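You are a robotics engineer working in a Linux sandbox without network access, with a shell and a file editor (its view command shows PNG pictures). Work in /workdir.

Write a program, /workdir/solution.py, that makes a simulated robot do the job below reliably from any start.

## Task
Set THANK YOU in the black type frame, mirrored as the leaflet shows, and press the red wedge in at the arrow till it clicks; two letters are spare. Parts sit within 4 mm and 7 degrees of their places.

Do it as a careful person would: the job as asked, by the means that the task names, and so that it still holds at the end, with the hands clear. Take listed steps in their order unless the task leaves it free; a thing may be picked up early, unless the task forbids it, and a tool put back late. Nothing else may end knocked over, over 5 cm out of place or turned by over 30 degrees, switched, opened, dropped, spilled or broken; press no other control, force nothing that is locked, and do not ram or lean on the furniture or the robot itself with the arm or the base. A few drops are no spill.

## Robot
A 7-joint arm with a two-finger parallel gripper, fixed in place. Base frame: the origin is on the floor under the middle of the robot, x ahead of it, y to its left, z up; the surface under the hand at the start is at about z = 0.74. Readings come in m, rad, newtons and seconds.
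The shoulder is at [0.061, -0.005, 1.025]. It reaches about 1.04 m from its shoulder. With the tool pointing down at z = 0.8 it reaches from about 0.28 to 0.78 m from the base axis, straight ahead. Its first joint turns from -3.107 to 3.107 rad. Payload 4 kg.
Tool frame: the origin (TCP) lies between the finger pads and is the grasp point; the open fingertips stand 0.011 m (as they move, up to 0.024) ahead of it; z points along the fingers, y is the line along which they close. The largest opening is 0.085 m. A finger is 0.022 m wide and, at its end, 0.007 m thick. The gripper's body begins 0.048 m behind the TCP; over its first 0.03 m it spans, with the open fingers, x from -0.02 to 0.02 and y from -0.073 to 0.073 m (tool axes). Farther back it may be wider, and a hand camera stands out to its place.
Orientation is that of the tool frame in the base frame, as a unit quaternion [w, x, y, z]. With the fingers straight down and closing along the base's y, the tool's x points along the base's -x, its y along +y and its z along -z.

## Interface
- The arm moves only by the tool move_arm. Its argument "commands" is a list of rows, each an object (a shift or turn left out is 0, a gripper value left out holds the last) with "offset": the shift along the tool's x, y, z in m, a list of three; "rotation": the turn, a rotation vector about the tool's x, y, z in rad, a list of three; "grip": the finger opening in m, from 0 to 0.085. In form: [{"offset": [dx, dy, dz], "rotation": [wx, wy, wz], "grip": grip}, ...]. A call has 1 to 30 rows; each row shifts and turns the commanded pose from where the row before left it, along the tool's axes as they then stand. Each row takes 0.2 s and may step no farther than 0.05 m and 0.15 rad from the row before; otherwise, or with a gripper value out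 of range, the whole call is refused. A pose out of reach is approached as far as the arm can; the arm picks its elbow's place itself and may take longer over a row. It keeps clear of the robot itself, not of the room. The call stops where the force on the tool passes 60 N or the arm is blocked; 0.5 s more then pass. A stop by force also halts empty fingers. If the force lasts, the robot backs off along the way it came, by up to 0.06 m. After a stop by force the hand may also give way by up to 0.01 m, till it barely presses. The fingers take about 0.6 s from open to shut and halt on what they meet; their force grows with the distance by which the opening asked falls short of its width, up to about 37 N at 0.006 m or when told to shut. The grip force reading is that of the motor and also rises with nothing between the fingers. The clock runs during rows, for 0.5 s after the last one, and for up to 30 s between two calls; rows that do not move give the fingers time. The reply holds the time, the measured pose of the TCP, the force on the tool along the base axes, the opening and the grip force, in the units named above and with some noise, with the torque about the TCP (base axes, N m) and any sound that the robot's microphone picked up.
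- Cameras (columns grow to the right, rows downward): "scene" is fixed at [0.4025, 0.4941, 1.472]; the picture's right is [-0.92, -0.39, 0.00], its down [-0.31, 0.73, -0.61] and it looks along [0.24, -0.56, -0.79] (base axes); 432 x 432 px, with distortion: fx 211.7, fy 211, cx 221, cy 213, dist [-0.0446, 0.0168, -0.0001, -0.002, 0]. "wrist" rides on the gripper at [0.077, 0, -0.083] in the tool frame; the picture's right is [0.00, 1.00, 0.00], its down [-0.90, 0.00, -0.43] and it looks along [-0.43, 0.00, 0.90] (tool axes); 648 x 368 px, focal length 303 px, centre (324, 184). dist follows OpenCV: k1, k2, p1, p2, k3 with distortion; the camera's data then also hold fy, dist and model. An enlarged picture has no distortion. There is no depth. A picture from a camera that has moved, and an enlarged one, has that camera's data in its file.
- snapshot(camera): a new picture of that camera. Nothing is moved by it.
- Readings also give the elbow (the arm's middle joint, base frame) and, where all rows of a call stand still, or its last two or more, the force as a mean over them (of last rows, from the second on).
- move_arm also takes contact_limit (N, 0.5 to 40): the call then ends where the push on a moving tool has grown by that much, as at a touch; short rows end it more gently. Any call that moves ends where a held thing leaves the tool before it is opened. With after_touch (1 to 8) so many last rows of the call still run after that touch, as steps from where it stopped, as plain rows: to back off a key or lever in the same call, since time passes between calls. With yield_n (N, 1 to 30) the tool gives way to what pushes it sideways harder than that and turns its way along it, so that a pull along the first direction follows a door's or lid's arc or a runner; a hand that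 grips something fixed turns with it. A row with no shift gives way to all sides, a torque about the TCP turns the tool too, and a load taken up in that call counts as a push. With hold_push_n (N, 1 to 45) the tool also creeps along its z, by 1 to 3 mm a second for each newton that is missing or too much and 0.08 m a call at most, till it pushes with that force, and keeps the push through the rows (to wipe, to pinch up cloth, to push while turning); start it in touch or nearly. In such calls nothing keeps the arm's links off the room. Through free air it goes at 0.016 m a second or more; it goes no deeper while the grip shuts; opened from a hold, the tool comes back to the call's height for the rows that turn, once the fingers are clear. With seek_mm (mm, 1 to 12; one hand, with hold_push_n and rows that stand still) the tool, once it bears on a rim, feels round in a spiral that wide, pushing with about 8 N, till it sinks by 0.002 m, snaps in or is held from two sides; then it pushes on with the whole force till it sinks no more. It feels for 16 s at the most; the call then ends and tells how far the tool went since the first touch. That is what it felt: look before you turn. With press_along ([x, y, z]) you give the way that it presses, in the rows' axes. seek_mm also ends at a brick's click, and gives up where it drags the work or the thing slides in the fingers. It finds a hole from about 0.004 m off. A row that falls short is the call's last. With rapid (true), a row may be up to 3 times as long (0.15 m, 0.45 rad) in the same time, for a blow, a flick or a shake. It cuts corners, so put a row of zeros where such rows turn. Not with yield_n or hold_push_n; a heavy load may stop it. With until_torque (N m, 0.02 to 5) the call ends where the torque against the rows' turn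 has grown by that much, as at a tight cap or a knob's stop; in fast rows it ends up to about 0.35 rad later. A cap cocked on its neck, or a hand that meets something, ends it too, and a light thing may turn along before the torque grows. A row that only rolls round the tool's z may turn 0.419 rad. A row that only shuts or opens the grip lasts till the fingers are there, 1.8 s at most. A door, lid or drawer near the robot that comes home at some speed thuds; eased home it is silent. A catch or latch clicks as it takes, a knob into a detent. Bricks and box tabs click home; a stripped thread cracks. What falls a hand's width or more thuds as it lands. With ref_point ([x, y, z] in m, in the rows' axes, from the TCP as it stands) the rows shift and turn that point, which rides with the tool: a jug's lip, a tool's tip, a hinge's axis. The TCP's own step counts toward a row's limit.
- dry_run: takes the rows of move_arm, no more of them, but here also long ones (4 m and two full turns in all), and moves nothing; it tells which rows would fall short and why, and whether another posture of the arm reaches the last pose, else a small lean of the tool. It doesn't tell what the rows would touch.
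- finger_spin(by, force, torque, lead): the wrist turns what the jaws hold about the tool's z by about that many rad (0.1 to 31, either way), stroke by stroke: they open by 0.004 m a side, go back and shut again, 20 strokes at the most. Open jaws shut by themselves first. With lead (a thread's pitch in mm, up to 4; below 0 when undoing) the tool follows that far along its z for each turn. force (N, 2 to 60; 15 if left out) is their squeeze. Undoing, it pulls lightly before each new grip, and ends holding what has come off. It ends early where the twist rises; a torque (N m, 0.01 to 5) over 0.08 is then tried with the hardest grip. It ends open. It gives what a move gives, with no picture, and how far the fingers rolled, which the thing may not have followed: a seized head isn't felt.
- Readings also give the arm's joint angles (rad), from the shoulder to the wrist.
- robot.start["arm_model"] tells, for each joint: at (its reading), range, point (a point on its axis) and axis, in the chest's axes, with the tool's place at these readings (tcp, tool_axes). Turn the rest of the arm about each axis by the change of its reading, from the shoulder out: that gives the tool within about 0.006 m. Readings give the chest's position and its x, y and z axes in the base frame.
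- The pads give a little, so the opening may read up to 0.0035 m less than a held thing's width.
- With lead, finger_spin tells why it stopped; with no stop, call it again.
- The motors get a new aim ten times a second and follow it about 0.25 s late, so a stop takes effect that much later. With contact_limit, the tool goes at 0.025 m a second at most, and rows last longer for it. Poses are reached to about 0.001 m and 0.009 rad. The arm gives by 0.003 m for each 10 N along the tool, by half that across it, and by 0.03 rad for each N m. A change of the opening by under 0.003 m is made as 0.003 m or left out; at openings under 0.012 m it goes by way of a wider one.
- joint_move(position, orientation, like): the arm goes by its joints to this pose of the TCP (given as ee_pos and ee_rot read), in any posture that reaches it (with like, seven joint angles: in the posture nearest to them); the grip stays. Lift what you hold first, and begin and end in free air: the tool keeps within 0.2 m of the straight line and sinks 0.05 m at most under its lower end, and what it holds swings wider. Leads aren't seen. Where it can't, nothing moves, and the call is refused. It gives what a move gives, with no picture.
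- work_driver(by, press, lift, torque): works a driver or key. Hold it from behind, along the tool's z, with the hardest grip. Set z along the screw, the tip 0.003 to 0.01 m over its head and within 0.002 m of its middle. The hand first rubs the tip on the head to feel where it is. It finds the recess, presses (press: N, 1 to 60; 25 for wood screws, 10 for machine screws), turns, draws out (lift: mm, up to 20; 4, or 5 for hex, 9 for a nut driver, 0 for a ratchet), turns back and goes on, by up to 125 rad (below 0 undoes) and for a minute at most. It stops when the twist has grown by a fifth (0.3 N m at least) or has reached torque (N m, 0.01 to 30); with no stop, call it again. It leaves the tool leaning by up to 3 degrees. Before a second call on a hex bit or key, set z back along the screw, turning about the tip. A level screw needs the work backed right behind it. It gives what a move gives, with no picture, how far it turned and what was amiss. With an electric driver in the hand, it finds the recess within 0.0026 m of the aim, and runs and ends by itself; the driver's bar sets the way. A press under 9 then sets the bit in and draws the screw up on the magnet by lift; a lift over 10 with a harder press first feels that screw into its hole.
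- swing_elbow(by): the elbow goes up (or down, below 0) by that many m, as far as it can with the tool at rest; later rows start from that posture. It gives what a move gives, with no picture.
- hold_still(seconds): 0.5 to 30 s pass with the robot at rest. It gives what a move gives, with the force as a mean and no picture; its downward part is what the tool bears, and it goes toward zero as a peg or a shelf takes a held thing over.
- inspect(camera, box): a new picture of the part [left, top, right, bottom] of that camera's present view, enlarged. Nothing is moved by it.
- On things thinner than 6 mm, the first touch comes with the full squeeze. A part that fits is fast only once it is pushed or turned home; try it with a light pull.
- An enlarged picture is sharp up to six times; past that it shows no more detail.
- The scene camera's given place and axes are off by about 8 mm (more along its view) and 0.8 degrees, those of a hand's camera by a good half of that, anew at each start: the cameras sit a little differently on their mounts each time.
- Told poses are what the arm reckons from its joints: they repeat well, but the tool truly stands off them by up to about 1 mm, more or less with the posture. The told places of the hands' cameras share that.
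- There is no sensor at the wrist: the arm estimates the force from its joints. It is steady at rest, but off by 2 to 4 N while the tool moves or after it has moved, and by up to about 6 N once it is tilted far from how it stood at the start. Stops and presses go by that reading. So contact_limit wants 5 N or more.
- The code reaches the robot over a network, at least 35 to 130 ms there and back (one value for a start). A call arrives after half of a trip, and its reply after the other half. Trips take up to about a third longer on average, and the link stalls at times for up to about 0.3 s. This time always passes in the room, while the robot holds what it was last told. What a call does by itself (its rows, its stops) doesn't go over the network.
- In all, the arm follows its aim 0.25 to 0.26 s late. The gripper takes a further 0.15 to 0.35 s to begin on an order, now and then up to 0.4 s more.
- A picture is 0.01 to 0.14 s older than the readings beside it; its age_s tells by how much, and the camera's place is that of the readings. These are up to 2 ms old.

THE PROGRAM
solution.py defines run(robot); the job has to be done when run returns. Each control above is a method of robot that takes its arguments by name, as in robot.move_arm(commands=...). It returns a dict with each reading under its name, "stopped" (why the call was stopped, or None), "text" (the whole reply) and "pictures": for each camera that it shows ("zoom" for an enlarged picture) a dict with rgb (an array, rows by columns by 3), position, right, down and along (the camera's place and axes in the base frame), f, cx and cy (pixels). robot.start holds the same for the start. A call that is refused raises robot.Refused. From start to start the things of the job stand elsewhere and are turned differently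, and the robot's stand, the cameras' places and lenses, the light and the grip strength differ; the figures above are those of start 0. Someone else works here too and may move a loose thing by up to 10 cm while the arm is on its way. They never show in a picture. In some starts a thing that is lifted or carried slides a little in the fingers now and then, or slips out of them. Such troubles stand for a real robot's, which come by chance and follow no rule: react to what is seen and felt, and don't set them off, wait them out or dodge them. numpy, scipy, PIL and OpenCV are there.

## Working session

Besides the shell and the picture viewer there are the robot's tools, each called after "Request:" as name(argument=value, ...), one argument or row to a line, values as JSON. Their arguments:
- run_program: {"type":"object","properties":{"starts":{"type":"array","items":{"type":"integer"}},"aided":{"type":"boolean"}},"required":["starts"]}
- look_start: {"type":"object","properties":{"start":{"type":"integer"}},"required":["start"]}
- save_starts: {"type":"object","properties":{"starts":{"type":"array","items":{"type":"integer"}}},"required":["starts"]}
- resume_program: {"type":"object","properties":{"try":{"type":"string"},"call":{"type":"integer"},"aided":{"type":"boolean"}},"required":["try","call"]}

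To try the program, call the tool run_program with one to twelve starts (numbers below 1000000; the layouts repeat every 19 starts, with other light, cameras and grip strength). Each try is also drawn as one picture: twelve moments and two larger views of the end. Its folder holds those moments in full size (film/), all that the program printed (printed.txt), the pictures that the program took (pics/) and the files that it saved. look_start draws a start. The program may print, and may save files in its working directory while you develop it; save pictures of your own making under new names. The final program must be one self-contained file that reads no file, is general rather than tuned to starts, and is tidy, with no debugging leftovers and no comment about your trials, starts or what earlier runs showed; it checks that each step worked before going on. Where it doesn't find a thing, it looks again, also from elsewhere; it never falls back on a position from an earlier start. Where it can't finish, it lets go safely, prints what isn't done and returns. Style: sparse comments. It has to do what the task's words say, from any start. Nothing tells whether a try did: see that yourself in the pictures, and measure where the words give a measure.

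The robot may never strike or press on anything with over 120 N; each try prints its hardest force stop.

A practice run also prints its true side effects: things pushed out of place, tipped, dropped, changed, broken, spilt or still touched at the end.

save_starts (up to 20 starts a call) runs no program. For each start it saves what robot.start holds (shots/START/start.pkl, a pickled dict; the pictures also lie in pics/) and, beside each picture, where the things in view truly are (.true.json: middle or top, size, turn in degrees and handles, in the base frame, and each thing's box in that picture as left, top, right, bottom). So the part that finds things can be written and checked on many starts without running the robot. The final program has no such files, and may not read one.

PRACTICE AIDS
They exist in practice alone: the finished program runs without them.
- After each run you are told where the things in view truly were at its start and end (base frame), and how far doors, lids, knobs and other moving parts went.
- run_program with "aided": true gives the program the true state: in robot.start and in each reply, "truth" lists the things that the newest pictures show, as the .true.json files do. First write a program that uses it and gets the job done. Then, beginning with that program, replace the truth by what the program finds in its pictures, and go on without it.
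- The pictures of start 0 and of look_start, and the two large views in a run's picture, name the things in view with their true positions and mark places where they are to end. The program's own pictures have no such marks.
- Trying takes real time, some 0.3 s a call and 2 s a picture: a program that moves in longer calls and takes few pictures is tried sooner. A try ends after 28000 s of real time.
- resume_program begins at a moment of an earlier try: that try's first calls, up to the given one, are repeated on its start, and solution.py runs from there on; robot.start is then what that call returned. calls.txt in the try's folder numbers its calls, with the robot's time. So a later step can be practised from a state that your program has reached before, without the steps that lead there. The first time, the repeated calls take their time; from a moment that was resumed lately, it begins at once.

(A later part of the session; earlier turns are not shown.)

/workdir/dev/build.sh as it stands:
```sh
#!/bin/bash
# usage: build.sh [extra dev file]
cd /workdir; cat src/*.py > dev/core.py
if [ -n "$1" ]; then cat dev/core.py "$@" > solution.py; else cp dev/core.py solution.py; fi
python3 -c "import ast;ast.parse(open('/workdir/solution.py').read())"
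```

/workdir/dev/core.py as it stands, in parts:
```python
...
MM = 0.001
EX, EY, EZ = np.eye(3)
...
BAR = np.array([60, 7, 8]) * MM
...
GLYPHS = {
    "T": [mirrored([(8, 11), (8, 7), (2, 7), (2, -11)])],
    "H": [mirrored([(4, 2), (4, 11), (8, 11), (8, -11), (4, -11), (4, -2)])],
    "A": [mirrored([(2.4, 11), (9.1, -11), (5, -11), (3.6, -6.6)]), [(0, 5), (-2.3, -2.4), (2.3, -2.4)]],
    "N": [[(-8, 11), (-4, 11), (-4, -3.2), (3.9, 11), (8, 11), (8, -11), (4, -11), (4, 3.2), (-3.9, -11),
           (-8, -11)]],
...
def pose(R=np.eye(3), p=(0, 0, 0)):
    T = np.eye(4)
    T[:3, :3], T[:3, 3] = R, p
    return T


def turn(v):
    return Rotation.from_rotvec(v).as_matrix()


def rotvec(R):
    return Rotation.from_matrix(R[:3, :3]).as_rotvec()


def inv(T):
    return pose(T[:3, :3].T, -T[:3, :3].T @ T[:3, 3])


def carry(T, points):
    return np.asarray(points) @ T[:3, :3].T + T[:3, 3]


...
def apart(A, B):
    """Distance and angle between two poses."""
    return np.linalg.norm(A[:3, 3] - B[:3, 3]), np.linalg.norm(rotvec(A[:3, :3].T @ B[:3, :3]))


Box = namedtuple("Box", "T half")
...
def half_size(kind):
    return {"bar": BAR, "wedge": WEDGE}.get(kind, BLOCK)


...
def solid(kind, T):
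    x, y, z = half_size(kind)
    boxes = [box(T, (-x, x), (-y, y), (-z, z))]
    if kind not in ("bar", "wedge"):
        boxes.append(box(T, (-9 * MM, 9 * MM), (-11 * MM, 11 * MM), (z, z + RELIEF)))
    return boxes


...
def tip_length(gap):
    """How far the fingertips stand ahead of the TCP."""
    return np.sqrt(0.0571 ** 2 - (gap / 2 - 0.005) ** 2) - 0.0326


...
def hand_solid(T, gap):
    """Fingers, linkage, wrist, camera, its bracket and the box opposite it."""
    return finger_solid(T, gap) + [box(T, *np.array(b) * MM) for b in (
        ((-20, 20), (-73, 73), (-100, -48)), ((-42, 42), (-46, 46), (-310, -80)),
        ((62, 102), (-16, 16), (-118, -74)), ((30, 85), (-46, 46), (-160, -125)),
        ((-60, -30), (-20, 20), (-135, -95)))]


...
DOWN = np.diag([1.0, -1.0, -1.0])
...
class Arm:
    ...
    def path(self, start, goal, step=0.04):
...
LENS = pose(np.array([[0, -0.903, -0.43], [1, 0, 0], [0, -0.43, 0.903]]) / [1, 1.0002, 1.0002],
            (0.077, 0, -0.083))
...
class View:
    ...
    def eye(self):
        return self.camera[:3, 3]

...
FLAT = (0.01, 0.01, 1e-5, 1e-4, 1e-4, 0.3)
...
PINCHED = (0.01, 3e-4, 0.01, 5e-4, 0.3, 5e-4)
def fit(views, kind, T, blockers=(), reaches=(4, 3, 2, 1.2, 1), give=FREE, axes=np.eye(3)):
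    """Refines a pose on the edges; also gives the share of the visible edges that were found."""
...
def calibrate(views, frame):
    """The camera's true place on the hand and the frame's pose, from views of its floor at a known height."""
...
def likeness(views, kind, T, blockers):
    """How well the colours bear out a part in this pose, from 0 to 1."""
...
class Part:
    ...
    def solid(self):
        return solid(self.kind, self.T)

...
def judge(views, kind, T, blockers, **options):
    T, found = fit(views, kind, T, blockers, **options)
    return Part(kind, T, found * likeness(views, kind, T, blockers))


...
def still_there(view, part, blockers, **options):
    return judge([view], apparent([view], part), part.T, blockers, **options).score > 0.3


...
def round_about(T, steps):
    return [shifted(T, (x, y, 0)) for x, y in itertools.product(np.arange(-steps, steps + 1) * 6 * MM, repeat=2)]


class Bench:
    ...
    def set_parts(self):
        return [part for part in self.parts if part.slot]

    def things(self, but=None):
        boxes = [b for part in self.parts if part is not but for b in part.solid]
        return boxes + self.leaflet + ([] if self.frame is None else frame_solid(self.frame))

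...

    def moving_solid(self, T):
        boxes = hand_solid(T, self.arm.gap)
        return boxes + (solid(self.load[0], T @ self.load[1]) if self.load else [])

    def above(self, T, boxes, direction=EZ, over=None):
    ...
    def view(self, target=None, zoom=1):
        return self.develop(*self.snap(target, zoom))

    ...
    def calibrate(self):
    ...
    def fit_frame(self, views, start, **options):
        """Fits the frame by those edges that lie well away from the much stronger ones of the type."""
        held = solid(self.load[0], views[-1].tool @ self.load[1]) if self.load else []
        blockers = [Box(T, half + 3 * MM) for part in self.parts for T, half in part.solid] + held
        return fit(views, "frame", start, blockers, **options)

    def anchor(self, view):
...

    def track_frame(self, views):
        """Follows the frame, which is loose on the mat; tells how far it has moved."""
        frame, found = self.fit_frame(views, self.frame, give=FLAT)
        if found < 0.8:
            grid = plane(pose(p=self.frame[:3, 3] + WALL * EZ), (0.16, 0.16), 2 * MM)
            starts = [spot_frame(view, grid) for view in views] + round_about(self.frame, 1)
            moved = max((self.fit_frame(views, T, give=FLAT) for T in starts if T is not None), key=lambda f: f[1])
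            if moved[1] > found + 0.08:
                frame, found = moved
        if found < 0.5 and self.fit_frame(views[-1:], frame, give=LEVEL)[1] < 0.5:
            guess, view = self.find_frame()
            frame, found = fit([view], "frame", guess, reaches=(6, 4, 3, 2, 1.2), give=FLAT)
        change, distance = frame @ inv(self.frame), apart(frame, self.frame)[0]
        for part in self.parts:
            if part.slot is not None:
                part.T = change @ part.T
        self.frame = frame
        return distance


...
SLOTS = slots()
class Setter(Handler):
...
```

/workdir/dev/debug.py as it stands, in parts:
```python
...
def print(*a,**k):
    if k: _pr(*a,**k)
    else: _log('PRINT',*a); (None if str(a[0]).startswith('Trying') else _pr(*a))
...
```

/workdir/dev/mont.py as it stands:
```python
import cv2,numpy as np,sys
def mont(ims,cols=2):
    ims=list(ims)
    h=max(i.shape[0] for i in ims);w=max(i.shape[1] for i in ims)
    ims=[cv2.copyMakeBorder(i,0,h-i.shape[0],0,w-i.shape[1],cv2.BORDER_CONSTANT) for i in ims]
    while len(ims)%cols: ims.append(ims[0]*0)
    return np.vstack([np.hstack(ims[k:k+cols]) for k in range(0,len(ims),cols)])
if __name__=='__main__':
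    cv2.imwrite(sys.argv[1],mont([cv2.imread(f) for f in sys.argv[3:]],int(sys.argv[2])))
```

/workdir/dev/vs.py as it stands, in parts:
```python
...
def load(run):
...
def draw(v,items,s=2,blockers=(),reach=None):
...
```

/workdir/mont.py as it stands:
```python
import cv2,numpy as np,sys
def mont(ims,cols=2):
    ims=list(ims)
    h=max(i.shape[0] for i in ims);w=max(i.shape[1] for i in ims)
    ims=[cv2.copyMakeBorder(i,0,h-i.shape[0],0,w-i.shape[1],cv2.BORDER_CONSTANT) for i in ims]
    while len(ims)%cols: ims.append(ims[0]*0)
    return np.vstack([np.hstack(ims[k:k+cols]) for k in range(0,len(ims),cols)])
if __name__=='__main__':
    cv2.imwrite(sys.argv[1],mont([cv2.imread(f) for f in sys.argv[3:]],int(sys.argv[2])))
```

View /workdir/v/ends_049.png

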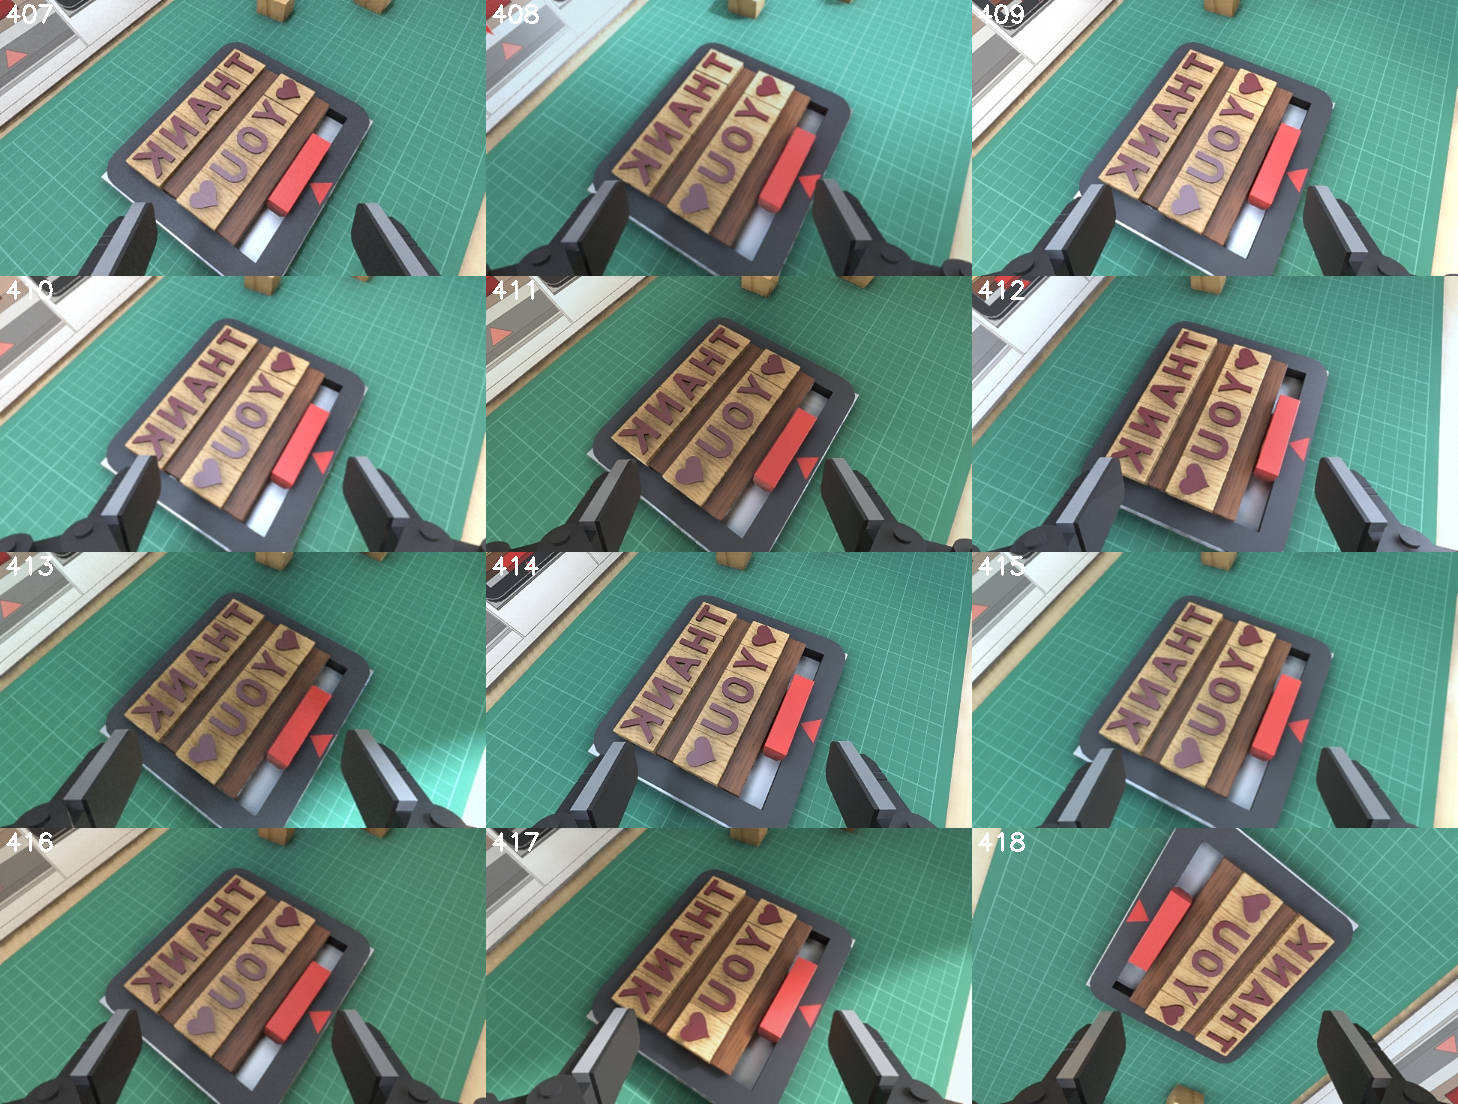

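View /workdir/v/s416.png

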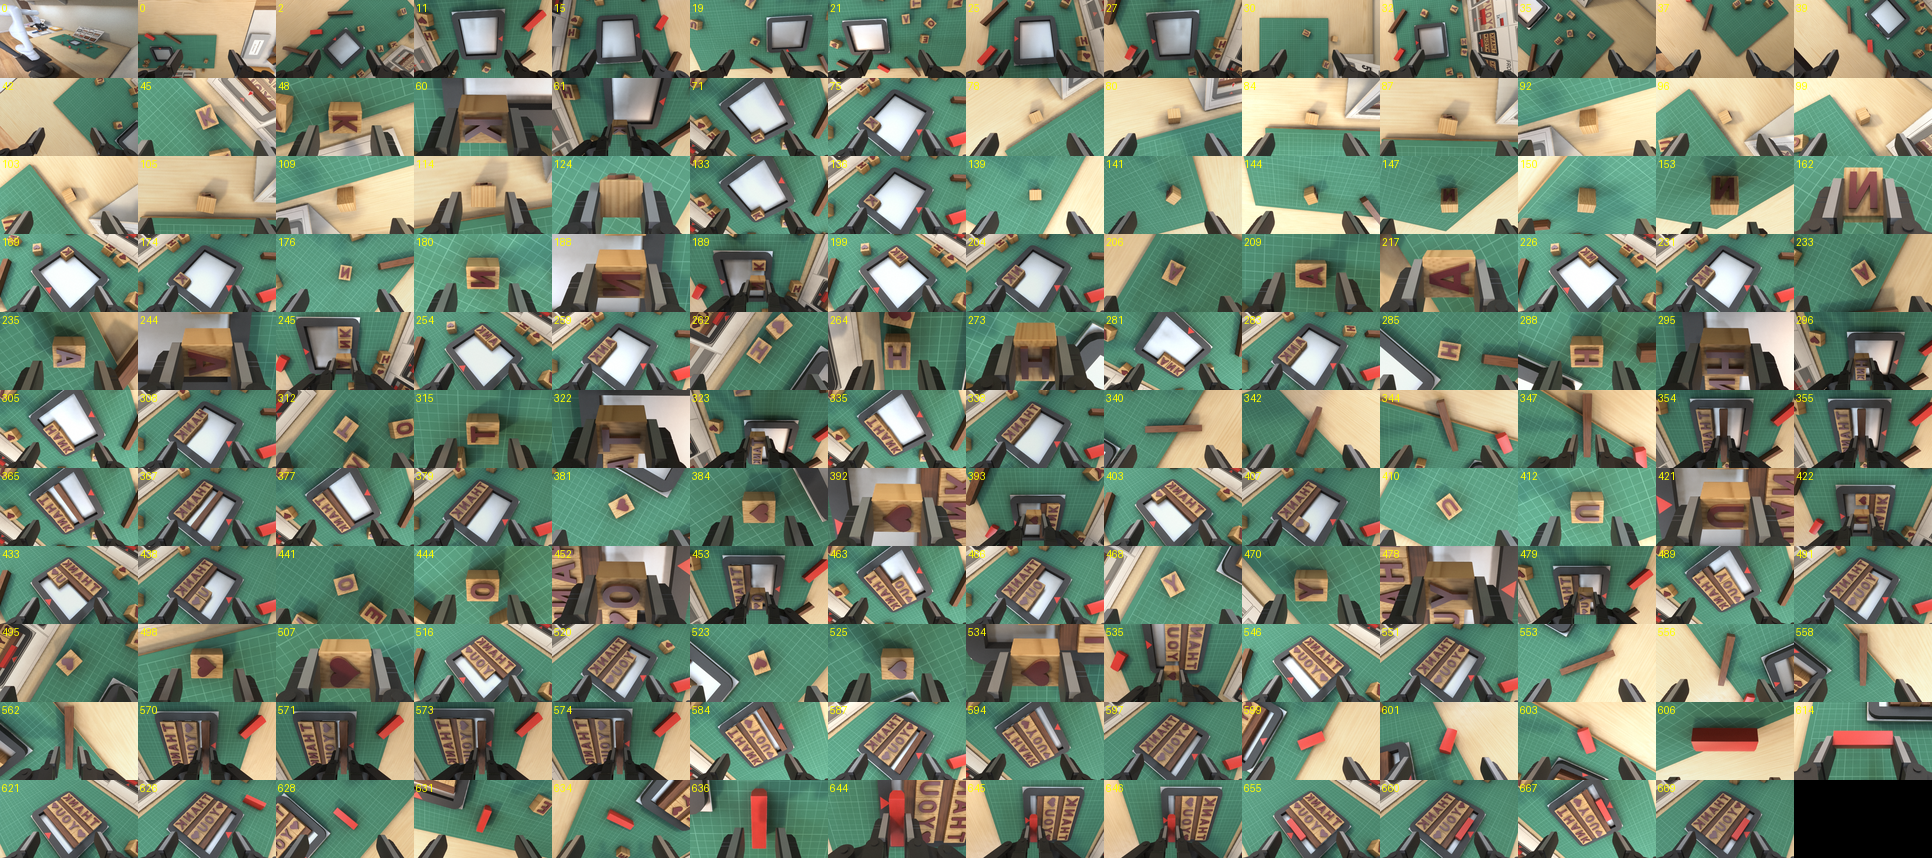

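```bash
cd /workdir/dev && cat > t_416b.py <<'E'
from vs import *
import os,sys,copy
from PIL import Image
run='049_start416'
F={int(os.path.basename(f).split('_')[0]):f for f in glob.glob(f'/workdir/runs/{run}/pics/*.json')}
def pic(n,lens,gap=0.085,bal=np.ones(3)):
    f=F[n]; j=json.load(open(f)); j['rgb']=np.array(Image.open(f[:-4]+'png').convert('RGB'))
    told=pose(Rotation.from_matrix(np.array([j[k] for k in ('right','down','along')]).T).as_matrix(),j['position'])@inv(LENS)
    v=View(j,told,lens,gap,bal); v.n=n; return v
cv=[pic(n,LENS) for n in (11,15,19,21,25,27)]
g=pose(turn(-np.pi/2*EZ),(0.615,-0.035,0.755))
lens,frame,m=min((calibrate(cv,T) for T in round_about(g,1)),key=lambda r:r[2])
B0=Setter.__new__(Setter); B0.frame=frame; B0.lens=lens; B0.load=None; B0.leaflet=[]; B0.parts=[]
for s in SLOTS[:11]:
    p=Part(s.kind,frame@pose(p=(s.x-.0008*(s.kind!='bar'),s.y,half_size(s.kind)[2])),1); p.slot=s; B0.parts.append(p)
def show(T): return f"{(inv(frame)@T)[:2,3]*1000} {np.degrees(rotvec(inv(frame)@T))[2]:.2f}"
if __name__=='__main__':
    B=copy.deepcopy(B0); B.track_frame([pic(546,lens),pic(551,lens)]); print('review',show(B.frame))
    ims=[]
    for n in (571,574):
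        v=pic(n,lens,0.013); z=tip_length(0.014)-6.5*MM+BAR[2]
        held=pose(DOWN,(0,0,z)); T,fo=fit([v],'bar',v.tool@held,give=PINCHED,axes=v.tool[:3,:3]); B.load='bar',inv(v.tool)@T
        print(n,'tool',carry(inv(frame),v.tool[:3,3])*1000,'held',B.load[1][:3,3]*1000,round(fo,2))
        for S in [B.frame]+round_about(B.frame,1):
            T,fo=B.fit_frame([v],S,give=FLAT); print('   from',show(S),'->',show(T),round(fo,2))
        d=B.track_frame([v]); print('  tracked',round(d*1000,1),show(B.frame))
        bl=[Box(T,half+3*MM) for p in B.parts for T,half in p.solid]+solid('bar',v.tool@B.load[1])
        ims.append(draw(v,[('frame',B.frame)],blockers=bl,reach=4))
    cv2.imwrite('../v/t.png',np.vstack(ims))
E
python3 t_416b.py
```

```text
review [-0.77  0.67] 0.12
571 tool [  4.43 -41.72  69.14] held [-0.58  0.25 27.79] 0.9
   from [-0.77  0.67] 0.12 -> [-1.06 -0.01] 1.20 0.57
   from [ 5.24 -5.32] 0.12 -> [-0.34 -0.51] 0.40 0.66
   from [-0.76 -5.33] 0.12 -> [-0.56 -0.37] 0.49 0.62
   from [-6.76 -5.35] 0.12 -> [-7.47 -0.67] 0.21 0.6
   from [5.23 0.68] 0.12 -> [-1.09 -0.02] 1.19 0.56
   from [-0.77  0.67] 0.12 -> [-1.06 -0.01] 1.20 0.57
   from [-6.77  0.65] 0.12 -> [-1.27  0.  ] 1.31 0.56
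   from [5.22 6.68] 0.12 -> [4.49 6.79] 0.04 0.27
   from [-0.78  6.67] 0.12 -> [-0.25  6.77] 0.04 0.43
   from [-6.78  6.65] 0.12 -> [-4.66  6.78] 0.04 0.41
  tracked 1.3 [-0.34 -0.51] 0.40
574 tool [ -1.06 -42.5   68.83] held [-0.84  0.25 27.92] 0.92
   from [-0.34 -0.51] 0.40 -> [-0.6  -0.35] 0.37 0.66
   from [ 5.67 -6.5 ] 0.40 -> [-1.98 -7.31] 6.87 0.25
   from [-0.33 -6.51] 0.40 -> [-0.4  -0.65] 0.05 0.85
   from [-6.33 -6.52] 0.40 -> [-7.62 -9.76] 2.21 0.22
   from [ 5.66 -0.5 ] 0.40 -> [-0.6  -0.36] 0.37 0.67
   from [-0.34 -0.51] 0.40 -> [-0.6  -0.35] 0.37 0.66
   from [-6.34 -0.52] 0.40 -> [-0.6  -0.35] 0.38 0.66
   from [5.65 5.5 ] 0.40 -> [5.06 6.95] -0.05 0.26
   from [-0.35  5.49] 0.40 -> [-0.78 -0.08] 0.62 0.64
   from [-6.35  5.48] 0.40 -> [-5.56  6.94] 0.06 0.42
  tracked 0.1 [-0.4  -0.65] 0.05
```

View /workdir/v/t.png

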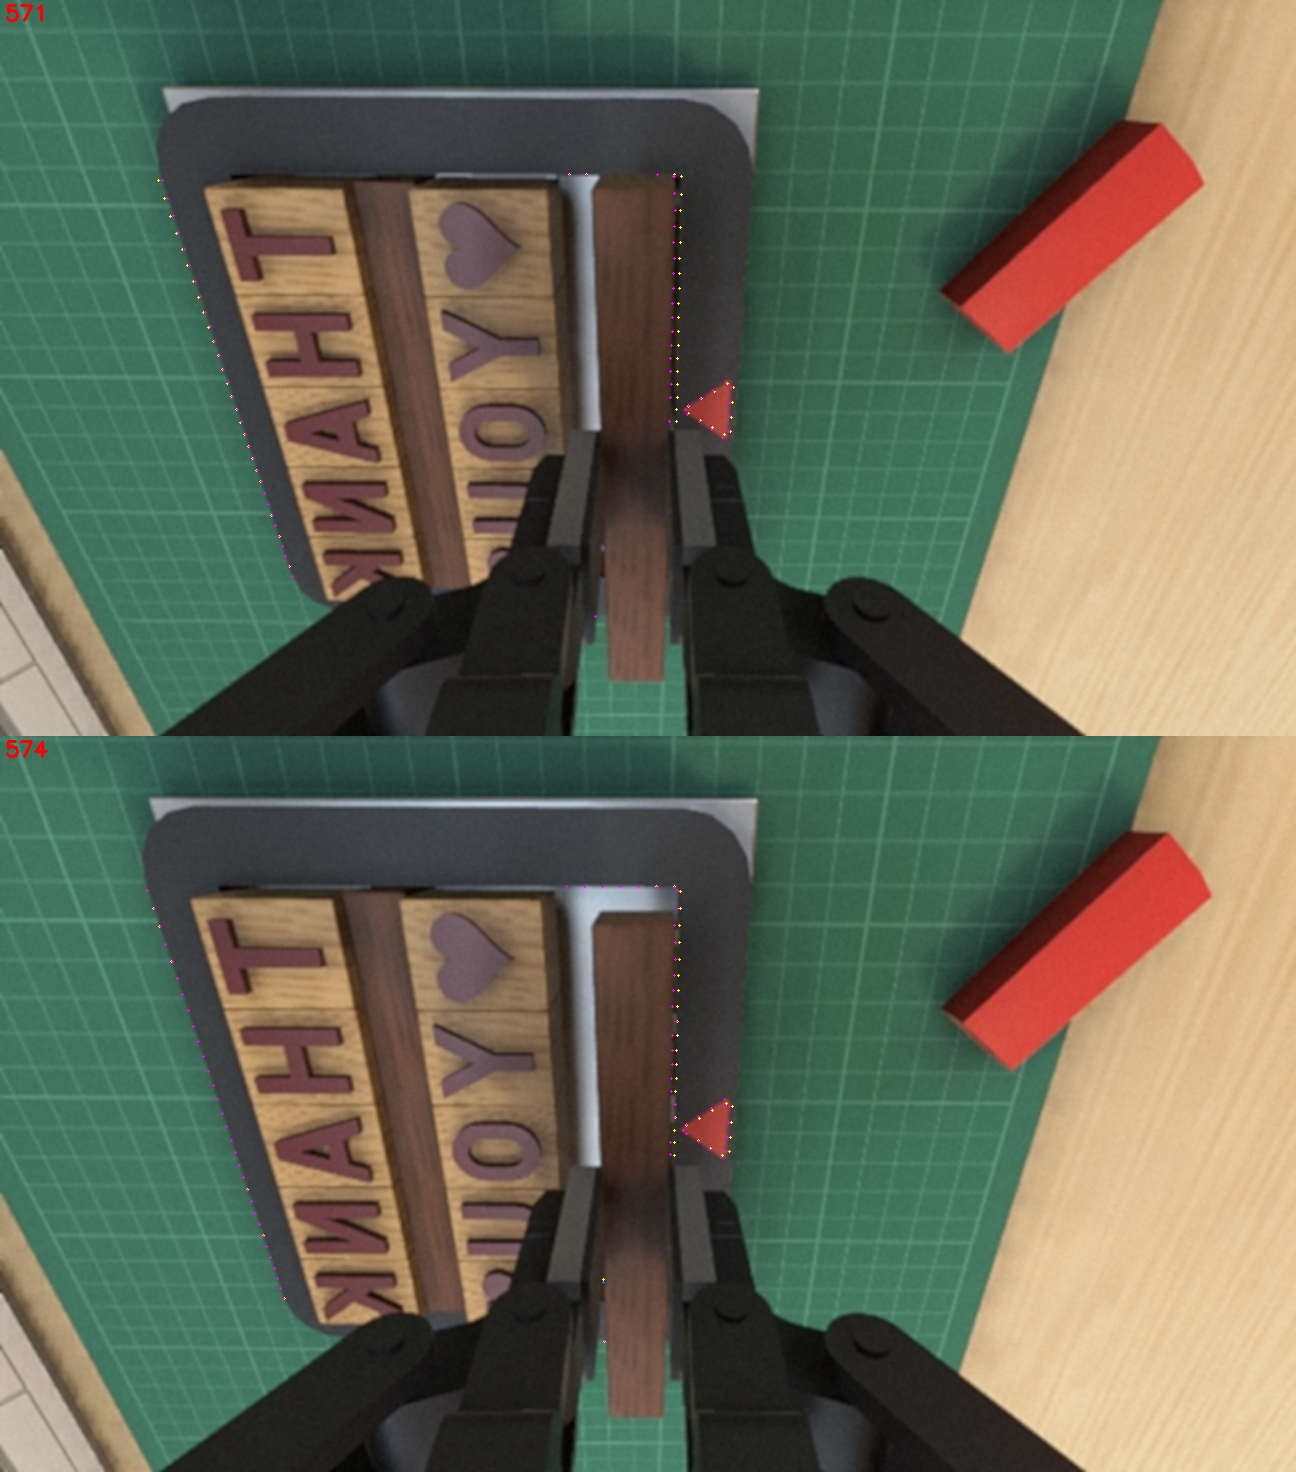

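```bash
cd /workdir && cp dev/core.py dev/core_old.py && python3 - <<'E'
import glob
p=[f for f in glob.glob('src/*.py') if 'def track_frame' in open(f).read()][0]; s=open(p).read()
def rep(a,b):
    global s
    assert s.count(a)==1,a
    s=s.replace(a,b)
rep('''        held = solid(self.load[0], views[-1].tool @ self.load[1]) if self.load else []
        blockers = [Box(T, half + 3 * MM) for part in self.parts for T, half in part.solid] + held
        return fit(views, "frame", start, blockers, **options)
''','''        boxes = [b for part in self.parts for b in part.solid] + self.held_solid(views[-1].tool)
        return fit(views, "frame", start, [Box(T, half + 3 * MM) for T, half in boxes], **options)
''')
rep('''    def moving_solid(self, T):
        boxes = hand_solid(T, self.arm.gap)
        return boxes + (solid(self.load[0], T @ self.load[1]) if self.load else [])
''','''    def held_solid(self, T):
        return solid(self.load[0], T @ self.load[1]) if self.load else []

    def moving_solid(self, T):
        return hand_solid(T, self.arm.gap) + self.held_solid(T)
''')
rep('''    def track_frame(self, views):
        """Follows the frame, which is loose on the mat; tells how far it has moved."""
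        frame, found = self.fit_frame(views, self.frame, give=FLAT)
        if found < 0.8:
''','''    def type_unmoved(self, view):
        """Whether most of the letters that are set still show at their places."""
        held = self.held_solid(view.tool)
        there = [still_there(view, part, self.things(part) + held, reaches=(1.5, 1), give=FLAT)
                 for part in self.set_parts() if part.kind in GLYPHS]
        return sum(there) > max(1, len(there) / 2)

    def track_frame(self, views):
        """Follows the frame, which is loose on the mat; tells how far it has moved."""
        frame, found = self.fit_frame(views, self.frame, give=FLAT)
        if found < 0.8:
''')
rep('''        change, distance = frame @ inv(self.frame), apart(frame, self.frame)[0]
''','''        change, distance = frame @ inv(self.frame), apart(frame, self.frame)[0]
        if distance > 3 * MM and self.type_unmoved(views[-1]):
            return 0.0
''')
open(p,'w').write(s)
E
dev/build.sh && cd dev && cat > t_hov.py <<'E'
from vs import *
import core,core_old,copy,multiprocessing as mp
def one(run):
    out=[]; R=pickle.load(open(f'/workdir/runs/{run}/views.pkl','rb')); f0=R[0][2]; last=-9
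    for n,rgb,f,c,tool,lens,gap,bal,frame,mat,leaf,parts,ld in R:
        if ld is None or frame is None or abs(f/f0-1)>.01: continue
        q=carry(inv(frame),tool[:3,3])
        if (abs(q[:2])>.07).any() or q[2]>.09: continue
        if ld[0]=='bar' and n!=last+1: last=n; continue
        if ld[0]=='wedge' and n==last+1: continue
        last=n
        if ld[0] not in('bar','wedge','heart'): continue
        res=[]
        for M,off in ((core_old,(0,0)),(core,(0,0)),(core,(6,0)),(core,(0,-5))):
            v=M.View(dict(rgb=rgb,f=f,cx=c[0],cy=c[1]),tool,lens,gap,bal)
            ch=frame@pose(p=np.r_[off,0]*MM)@inv(frame)
            B=M.Setter.__new__(M.Setter); B.frame=ch@frame; B.lens=lens; B.load=ld; B.leaflet=[]; B.parts=[]; B.find_frame=None
            for k,T,s in parts:
                p=M.Part(k,ch@T if s else T,1); p.slot=s or None; B.parts.append(p)
            try: B.track_frame([v]); E=inv(frame)@B.frame; res+=[*(E[:2,3]*1000),np.degrees(rotvec(E))[2]]
            except TypeError: res+=[99,99,99]
            if M is core and off==(0,0): B.frame=frame; [setattr(p,'T',T) for p,(k,T,s) in zip(B.parts,parts)]; un=B.type_unmoved(v)
        out.append((run,n,ld[0],sum(s for *_,s in parts),un,res))
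    return out
if __name__=='__main__':
    runs=[d.split('/')[-2] for d in sorted(glob.glob('../runs/04[1357]*/views.pkl'))][-12:]
    with mp.Pool(2) as P: R=[r for rs in P.map(one,runs,1) for r in rs]
    for k in('heart','bar','wedge'):
        A=np.array([r[5] for r in R if r[2]==k]); print(k,len(A),'unmoved',sum(r[4] for r in R if r[2]==k))
        print('  median',np.median(abs(A),0)); print('  max   ',abs(A).max(0))
    for r in R:
        if abs(np.array(r[5])).max()>2.5: print(*r[:5],np.array(r[5]).round(1))
E
time timeout 560 python3 t_hov.py; python3 t_416b.py | grep -E "tool|tracked|->" | cut -c1-80
```

```text
heart 23 unmoved 10
  median [0.23 0.2  0.07 0.23 0.2  0.07 0.26 0.21 0.04 0.23 0.2  0.06]
  max    [1.28 0.85 0.46 1.28 0.85 0.46 9.49 0.83 0.25 1.23 0.83 0.38]
bar 24 unmoved 24
  median [0.18 0.12 0.07 0.17 0.17 0.06 0.16 0.17 0.06 0.2  0.18 0.07]
  max    [0.91 0.86 0.35 0.93 0.86 0.36 6.97 0.86 0.28 6.34 0.85 0.36]
wedge 12 unmoved 12
  median [0.15 0.25 0.11 0.15 0.25 0.11 0.15 0.26 0.06 0.13 0.26 0.11]
  max    [ 0.58  1.32  0.63  0.81  1.37  0.57 15.19  1.48  0.34  0.85  1.37  0.57]
041_start68 626 heart 10 True [ 0.2 -0.  -0.1  0.2 -0.  -0.1  6.6 -0.  -0.   0.2 -0.  -0.1]
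041_start72 886 bar 11 True [ 0.1  0.3 -0.1  0.   0.3 -0.1  7.   0.2 -0.1  0.   0.3 -0.1]
041_start78 781 heart 10 True [ 0.4  0.  -0.   0.4  0.  -0.   6.8  0.  -0.   0.4  0.  -0. ]
043_start200 534 wedge 12 True [-0.6 -0.7  0.5 -0.8 -0.7  0.4 15.2 -1.   0.1 -0.9 -0.7  0.4]
043_start204 261 heart 6 True [-0.4 -0.2  0.  -0.5 -0.2  0.   8.6 -0.2 -0.  -0.5 -0.2  0. ]
043_start207 598 heart 10 True [0.7 0.8 0.1 0.7 0.8 0.1 6.8 0.8 0.3 0.7 0.8 0.1]
043_start207 629 bar 11 True [ 0.9 -0.1  0.1  0.9 -0.2  0.1  0.9 -0.2  0.1 -6.3 -0.2  0.1]
045_start96 248 heart 6 True [ 0.5 -0.3 -0.   0.5 -0.3 -0.   9.5 -0.3 -0.   0.5 -0.3 -0. ]
045_start96 356 heart 10 True [ 0.4  0.2 -0.1  0.5  0.2 -0.1  7.   0.2 -0.   0.5  0.2 -0.1]
571 tool [  4.43 -41.72  69.14] held [-0.58  0.25 27.79] 0.9
   from [-0.77  0.67] 0.12 -> [-0.11 -0.74] -0.04 0.83
   from [ 5.24 -5.32] 0.12 -> [ 0.05 -0.76] 0.01 0.85
   from [-0.76 -5.33] 0.12 -> [-0.2  -0.74] -0.04 0.83
   from [-6.76 -5.35] 0.12 -> [-11.46  -0.8 ] 0.04 0.91
   from [5.23 0.68] 0.12 -> [-0.18 -0.74] -0.04 0.83
   from [-0.77  0.67] 0.12 -> [-0.11 -0.74] -0.04 0.83
   from [-6.77  0.65] 0.12 -> [-0.3  -0.74] -0.04 0.84
   from [5.22 6.68] 0.12 -> [4.46 6.78] 0.06 0.25
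   from [-0.78  6.67] 0.12 -> [-4.74  6.78] 0.05 0.4
   from [-6.78  6.65] 0.12 -> [-4.75  6.79] 0.05 0.4
  tracked 1.6 [-0.11 -0.74] -0.04
574 tool [ -1.06 -42.5   68.83] held [-0.84  0.25 27.92] 0.92
   from [-0.11 -0.74] -0.04 -> [-0.4  -0.61] 0.02 0.85
   from [ 5.9  -6.73] -0.04 -> [ 5.07 -9.67] 0.95 0.15
   from [-0.1  -6.74] -0.04 -> [-0.49 -7.37] 0.21 0.31
   from [-6.1  -6.75] -0.04 -> [-6.74 -9.55] 1.76 0.24
   from [ 5.89 -0.73] -0.04 -> [-0.4  -0.61] 0.02 0.85
   from [-0.11 -0.74] -0.04 -> [-0.4  -0.61] 0.02 0.85
   from [-6.11 -0.75] -0.04 -> [-0.4  -0.61] 0.02 0.85
   from [5.88 5.27] -0.04 -> [4.53 6.9 ] -0.05 0.26
   from [-0.12  5.26] -0.04 -> [-0.36  6.87] 0.02 0.43
   from [-6.12  5.25] -0.04 -> [-4.92  6.9 ] 0.02 0.4
  tracked 0.3 [-0.4  -0.61] 0.02
real	0m25.710s
user	0m45.442s
sys	0m1.760s
```

```bash
cd /workdir/dev && cat > t_hov2.py <<'E'
from vs import *
import core,core_old,copy,multiprocessing as mp
def one(run):
    out=[]; R=pickle.load(open(f'/workdir/runs/{run}/views.pkl','rb')); f0=R[0][2]; last=-9
    for n,rgb,f,c,tool,lens,gap,bal,frame,mat,leaf,parts,ld in R:
        if ld is None or frame is None or abs(f/f0-1)>.01: continue
        q=carry(inv(frame),tool[:3,3])
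        if (abs(q[:2])>.07).any() or q[2]>.09: continue
        if ld[0]=='bar' and n!=last+1: last=n; continue
        if ld[0]=='wedge' and n==last+1: continue
        last=n; res=[]
        for M in (core_old,core):
            v=M.View(dict(rgb=rgb,f=f,cx=c[0],cy=c[1]),tool,lens,gap,bal)
            B=M.Setter.__new__(M.Setter); B.frame=frame; B.lens=lens; B.load=ld; B.leaflet=[]; B.parts=[]; B.find_frame=None
            for k,T,s in parts:
                p=M.Part(k,T,1); p.slot=s or None; B.parts.append(p)
            T,fo=B.fit_frame([v],frame,give=FLAT)
            alt=[B.fit_frame([v],S,give=FLAT) for S in round_about(frame,1)]
            res+=[fo,max([0]+[a for S,a in alt if apart(S,frame)[0]>3*MM]),apart(T,frame)[0]*1000]
        sc=[judge([v],p.kind,p.T,B.things(p)+B.held_solid(tool),reaches=(1.5,1),give=FLAT).score for p in B.set_parts() if p.kind in GLYPHS]
        out.append((run,n,ld[0],len(B.set_parts()),res,sc))
    return out
if __name__=='__main__':
    runs=[d.split('/')[-2] for d in sorted(glob.glob('../runs/04[13457]*/views.pkl'))]
    with mp.Pool(2) as P: R=[r for rs in P.map(one,runs,1) for r in rs]
    print(len(runs),len(R))
    for k in range(13):
        X=[r for r in R if r[3]==k]; A=np.array([r[4] for r in X])
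        print(k,len(X),'| old min %.2f multi %d lead %.2f d %.1f'%(A[:,0].min(),(A[:,0]<.8).sum(),(A[:,1]-A[:,0]).max(),A[:,2].max()),'| new min %.2f multi %d lead %.2f d %.1f'%(A[:,3].min(),(A[:,3]<.8).sum(),(A[:,4]-A[:,3]).max(),A[:,5].max()),'| letters>0.3',np.bincount([int(sum(np.array(r[5])>.3)) for r in X]),'low',sum(((np.array(r[5])>0)&(np.array(r[5])<=.3)).sum() for r in X))
    for r in R:
        if r[4][3]<.8 and r[4][4]-r[4][3]>-.05 or r[4][5]>2: print(*r[:4],np.array(r[4]),np.array(r[5]))
E
time timeout 560 python3 t_hov2.py
```

```text
27 346
0 27 | old min 0.78 multi 1 lead -0.10 d 1.1 | new min 0.77 multi 1 lead -0.10 d 1.0 | letters>0.3 [27] low 0
1 26 | old min 0.68 multi 5 lead -0.08 d 1.2 | new min 0.70 multi 3 lead -0.09 d 1.2 | letters>0.3 [10 16] low 0
2 27 | old min 0.73 multi 1 lead -0.21 d 1.1 | new min 0.73 multi 1 lead -0.19 d 1.1 | letters>0.3 [ 0 14 13] low 0
3 26 | old min 0.79 multi 1 lead -0.15 d 1.4 | new min 0.80 multi 1 lead -0.15 d 1.4 | letters>0.3 [ 0  0 19  7] low 0
4 27 | old min 0.83 multi 0 lead -0.11 d 1.4 | new min 0.84 multi 0 lead -0.11 d 1.4 | letters>0.3 [ 0  0  0 27] low 0
5 27 | old min 0.81 multi 0 lead -0.16 d 1.0 | new min 0.81 multi 0 lead -0.15 d 1.0 | letters>0.3 [ 0  0  0  4 23] low 0
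6 26 | old min 0.74 multi 3 lead -0.08 d 1.5 | new min 0.74 multi 3 lead -0.08 d 1.5 | letters>0.3 [ 0  3 13  0  8  2] low 0
7 26 | old min 0.69 multi 3 lead -0.09 d 1.3 | new min 0.69 multi 3 lead -0.13 d 1.3 | letters>0.3 [ 0  0  0  2 22  2] low 0
8 27 | old min 0.86 multi 0 lead -0.15 d 1.0 | new min 0.86 multi 0 lead -0.10 d 1.0 | letters>0.3 [ 0  0  0  0 13  6  8] low 0
9 27 | old min 0.65 multi 3 lead 0.01 d 1.0 | new min 0.65 multi 3 lead 0.01 d 1.0 | letters>0.3 [ 0  0  0  0 15  0  0  2 10] low 0
10 27 | old min 0.63 multi 4 lead -0.06 d 1.1 | new min 0.63 multi 4 lead -0.07 d 1.1 | letters>0.3 [ 0  0  0  0 12  2  0 13] low 0
11 27 | old min 0.67 multi 7 lead -0.00 d 1.3 | new min 0.84 multi 0 lead 0.03 d 1.3 | letters>0.3 [ 0  1  0  0  0  0  1 20  4  1] low 6
12 26 | old min 0.66 multi 9 lead -0.05 d 1.3 | new min 0.67 multi 7 lead -0.04 d 1.4 | letters>0.3 [ 0  0  0  0  0  0  0  5 21] low 0
043_start200 534 wedge 12 [0.66 0.47 0.88 0.67 0.63 1.08] [0.   0.48 0.58 0.62 0.65 0.   0.59 0.64 0.7  0.69]
real	1m39.269s
user	3m4.448s
sys	0m3.273s
```

```bash
cd /workdir && python3 - <<'E'
import glob,re
p=[f for f in glob.glob('src/*.py') if 'def track_frame' in open(f).read()][0]; s=open(p).read()
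a=s.index('    def type_unmoved'); b=s.index('    def track_frame')
s=s[:a]+'''    def ink_match(self, view, change):
        """How well the set letters show where this change of the frame's pose would carry them."""
        return sum(likeness([view], part.kind, change @ part.T, self.held_solid(view.tool))
                   for part in self.set_parts() if part.kind in GLYPHS)

'''+s[b:]
s=s.replace("if distance > 3 * MM and self.type_unmoved(views[-1]):","if distance > 3 * MM and self.ink_match(views[-1], np.eye(4)) > self.ink_match(views[-1], change) + 0.4:")
open(p,'w').write(s)
E
dev/build.sh && diff final_candidate_3.py solution.py; awk 'length>120' solution.py | wc -l; cd dev && cat > t_hov3.py <<'E'
from vs import *
import core as M,multiprocessing as mp
def one(run):
    out=[]; R=pickle.load(open(f'/workdir/runs/{run}/views.pkl','rb')); f0=R[0][2]
    for n,rgb,f,c,tool,lens,gap,bal,frame,mat,leaf,parts,ld in R:
        if frame is None: continue
        q=carry(inv(frame),tool[:3,3])
        hover=ld is not None and abs(f/f0-1)<.01 and (abs(q[:2])<.07).all() and q[2]<.09
        if not (hover or ld is None and abs(f/f0-1.2)<.03): continue
        v=M.View(dict(rgb=rgb,f=f,cx=c[0],cy=c[1]),tool,lens,gap,bal)
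        B=M.Setter.__new__(M.Setter); B.frame=frame; B.load=ld; B.parts=[]
        for k,T,s in parts:
            p=M.Part(k,T,1); p.slot=s or None; B.parts.append(p)
        true=B.ink_match(v,np.eye(4))
        out.append((hover,len(B.set_parts()),[true-B.ink_match(v,frame@pose(p=np.r_[o,0]*MM)@inv(frame)) for o in ((3.2,0),(-3.2,0),(0,3.2),(0,-3.2),(6,0),(-6,0),(-11,0),(0,6),(60,30))],run,n))
    return out
if __name__=='__main__':
    runs=[d.split('/')[-2] for d in sorted(glob.glob('../runs/04[1357]*/views.pkl'))]
    with mp.Pool(2) as P: R=[r for rs in P.map(one,runs,1) for r in rs]
    for h in (True,False):
        for k in range(1,14):
            A=np.array([r[2] for r in R if r[0]==h and r[1]==k])
            if len(A): print('hover' if h else 'review',k,len(A),'true lead min',A.min(0),'share>0.4 %.2f'%(A>.4).mean())
E
time timeout 500 python3 t_hov3.py; cat > t_416c.py <<'E'
from t_416b import *
B=copy.deepcopy(B0); B.track_frame([pic(546,lens),pic(551,lens)]); print('review',show(B.frame))
for n in (571,574):
    v=pic(n,lens,0.013); z=tip_length(0.014)-6.5*MM+BAR[2]
    T,fo=fit([v],'bar',v.tool@pose(DOWN,(0,0,z)),give=PINCHED,axes=v.tool[:3,:3]); B.load='bar',inv(v.tool)@T
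    print(n,'ink',B.ink_match(v,np.eye(4)),B.ink_match(v,frame@pose(p=(-.0055,0,0))@inv(frame)),B.track_frame([v]),show(B.frame))
B.load=None; print('after the real shift',B.track_frame([pic(584,lens),pic(587,lens)]),show(B.frame))
E
python3 t_416c.py
```

```text
801a802,804
>     def held_solid(self, T):
>         return solid(self.load[0], T @ self.load[1]) if self.load else []
> 
803,804c806
<         boxes = hand_solid(T, self.arm.gap)
<         return boxes + (solid(self.load[0], T @ self.load[1]) if self.load else [])
---
>         return hand_solid(T, self.arm.gap) + self.held_solid(T)
1140,1142c1142,1143
<         held = solid(self.load[0], views[-1].tool @ self.load[1]) if self.load else []
<         blockers = [Box(T, half + 3 * MM) for part in self.parts for T, half in part.solid] + held
<         return fit(views, "frame", start, blockers, **options)
---
>         boxes = [b for part in self.parts for b in part.solid] + self.held_solid(views[-1].tool)
>         return fit(views, "frame", start, [Box(T, half + 3 * MM) for T, half in boxes], **options)
1151a1153,1157
>     def ink_match(self, view, change):
>         """How well the set letters show where this change of the frame's pose would carry them."""
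>         return sum(likeness([view], part.kind, change @ part.T, self.held_solid(view.tool))
>                    for part in self.set_parts() if part.kind in GLYPHS)
> 
1164a1171,1172
>         if distance > 3 * MM and self.ink_match(views[-1], np.eye(4)) > self.ink_match(views[-1], change) + 0.4:
>             return 0.0
0
hover 1 18 true lead min [0. 0. 0. 0. 0. 0. 0. 0. 0.] share>0.4 0.47
hover 2 19 true lead min [0.51 0.48 0.33 0.2  0.8  0.78 0.68 0.57 0.81] share>0.4 0.90
hover 3 19 true lead min [0.64 0.51 0.49 0.36 1.27 1.38 0.91 0.93 1.44] share>0.4 0.99
hover 4 19 true lead min [0.69 0.65 0.49 0.62 2.03 2.07 1.66 1.12 2.14] share>0.4 1.00
hover 5 38 true lead min [1.95 1.53 0.45 0.74 2.48 2.51 2.32 1.34 2.58] share>0.4 1.00
hover 6 18 true lead min [-0.07  0.57 -0.24  0.19  0.85  0.81  0.24  0.2   0.85] share>0.4 0.96
hover 7 19 true lead min [0.62 1.83 0.36 0.03 2.55 2.67 1.89 1.46 2.67] share>0.4 0.98
hover 8 19 true lead min [ 1.89  1.3  -0.02  0.84  2.75  2.62  2.65  1.29  3.2 ] share>0.4 0.99
hover 9 19 true lead min [1.74 0.73 0.1  1.11 2.62 2.29 2.2  1.35 2.86] share>0.4 0.99
hover 10 19 true lead min [1.93 0.56 0.73 1.   2.6  2.3  2.33 1.72 2.89] share>0.4 1.00
hover 11 38 true lead min [ 1.37 -3.2   1.    1.13  2.19  0.27  2.27  1.77  2.55] share>0.4 0.99
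hover 12 36 true lead min [2.96 3.44 0.92 1.48 5.61 5.61 4.33 3.58 5.9 ] share>0.4 1.00
review 1 68 true lead min [ 0.32 -0.05  0.21 -0.18  0.4   0.35  0.27  0.32  0.4 ] share>0.4 0.81
review 2 82 true lead min [ 0.65  0.07  0.14 -0.24  0.85  0.66  0.67  0.42  0.88] share>0.4 0.98
review 3 72 true lead min [ 0.76  0.02  0.12 -0.2   1.46  1.22  1.19  0.92  1.46] share>0.4 0.99
review 4 84 true lead min [ 1.51 -0.81  0.54 -0.31  1.4   1.15  1.25  1.04  1.51] share>0.4 0.99
review 5 50 true lead min [ 1.88  0.4   1.   -0.93  2.3   2.01  1.99  1.56  2.3 ] share>0.4 1.00
review 6 118 true lead min [ 1.56 -1.16  0.79 -1.    1.47  0.9   1.38  1.14  1.56] share>0.4 1.00
review 7 48 true lead min [ 1.55 -0.67 -0.23 -0.15  2.57  1.83  2.24  1.04  2.81] share>0.4 0.99
review 8 72 true lead min [ 2.49 -0.24  1.55 -0.56  3.1   2.52  2.74  2.56  3.3 ] share>0.4 1.00
review 9 38 true lead min [ 2.7   0.12  2.11 -0.98  3.56  2.92  3.14  2.87  3.75] share>0.4 0.99
review 10 82 true lead min [ 3.   -1.43  1.75 -1.81  3.2   2.25  2.93  2.75  3.42] share>0.4 1.00
review 11 68 true lead min [ 0.78 -1.24  0.71  0.87  4.66  3.39  4.21  3.43  5.24] share>0.4 1.00
review 12 166 true lead min [ 1.48 -1.5   0.71 -2.11  4.34  3.16  4.01  3.74  4.73] share>0.4 1.00
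review 13 42 true lead min [3.85 1.28 2.24 0.02 5.54 4.88 4.92 4.82 6.07] share>0.4 1.00
review [-0.77  0.67] 0.12
571 ink 5.3766685 0.3320298786275089 0.0015500907332209588 [-0.11 -0.74] -0.04
574 ink 5.971443 0.5744398422539234 0.0003227341786008065 [-0.4  -0.61] 0.02
after the real shift 0.002274522054736678 [-2.5   0.28] -0.88
real	0m33.563s
user	1m1.483s
sys	0m1.996s
```

```bash
cd /workdir && sed -i 's/if distance > 3 \* MM and self.ink_match/if distance > 4 * MM and self.ink_match/' src/*.py && dev/build.sh && sed -n 1138,1180p solution.py && awk 'length>120' solution.py | wc -l; grep -n -i -E "debug|truth|pickle|open\(" solution.py; python3 -c "import solution"
```

```text
        raise GivingUp(f"{kind} is not to be found")

    def fit_frame(self, views, start, **options):
        """Fits the frame by those edges that lie well away from the much stronger ones of the type."""
        boxes = [b for part in self.parts for b in part.solid] + self.held_solid(views[-1].tool)
        return fit(views, "frame", start, [Box(T, half + 3 * MM) for T, half in boxes], **options)

    def anchor(self, view):
        """Takes the arm's error out of a view's place by the frame that it shows."""
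        fits = [self.fit_frame([view], shifted(self.frame, up * MM * EZ), reaches=(reach, 1.5, 1.2, 1), give=LEVEL)
                for up, reach in itertools.product((0, -2, 2), (3, 1.5))]
        seen, found = max(fits, key=lambda f: f[1] - apart(f[0], self.frame)[0] / 0.05)
        if found > 0.6:
            view.camera = self.frame @ inv(seen) @ view.camera

    def ink_match(self, view, change):
        """How well the set letters show where this change of the frame's pose would carry them."""
        return sum(likeness([view], part.kind, change @ part.T, self.held_solid(view.tool))
                   for part in self.set_parts() if part.kind in GLYPHS)

    def track_frame(self, views):
        """Follows the frame, which is loose on the mat; tells how far it has moved."""
        frame, found = self.fit_frame(views, self.frame, give=FLAT)
        if found < 0.8:
            grid = plane(pose(p=self.frame[:3, 3] + WALL * EZ), (0.16, 0.16), 2 * MM)
            starts = [spot_frame(view, grid) for view in views] + round_about(self.frame, 1)
            moved = max((self.fit_frame(views, T, give=FLAT) for T in starts if T is not None), key=lambda f: f[1])
            if moved[1] > found + 0.08:
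                frame, found = moved
        if found < 0.5 and self.fit_frame(views[-1:], frame, give=LEVEL)[1] < 0.5:
            guess, view = self.find_frame()
            frame, found = fit([view], "frame", guess, reaches=(6, 4, 3, 2, 1.2), give=FLAT)
        change, distance = frame @ inv(self.frame), apart(frame, self.frame)[0]
        if distance > 4 * MM and self.ink_match(views[-1], np.eye(4)) > self.ink_match(views[-1], change) + 0.4:
            return 0.0
        for part in self.parts:
            if part.slot is not None:
                part.T = change @ part.T
        self.frame = frame
        return distance


# ---------------------------------------------------------------- taking, turning over and putting down
0
```

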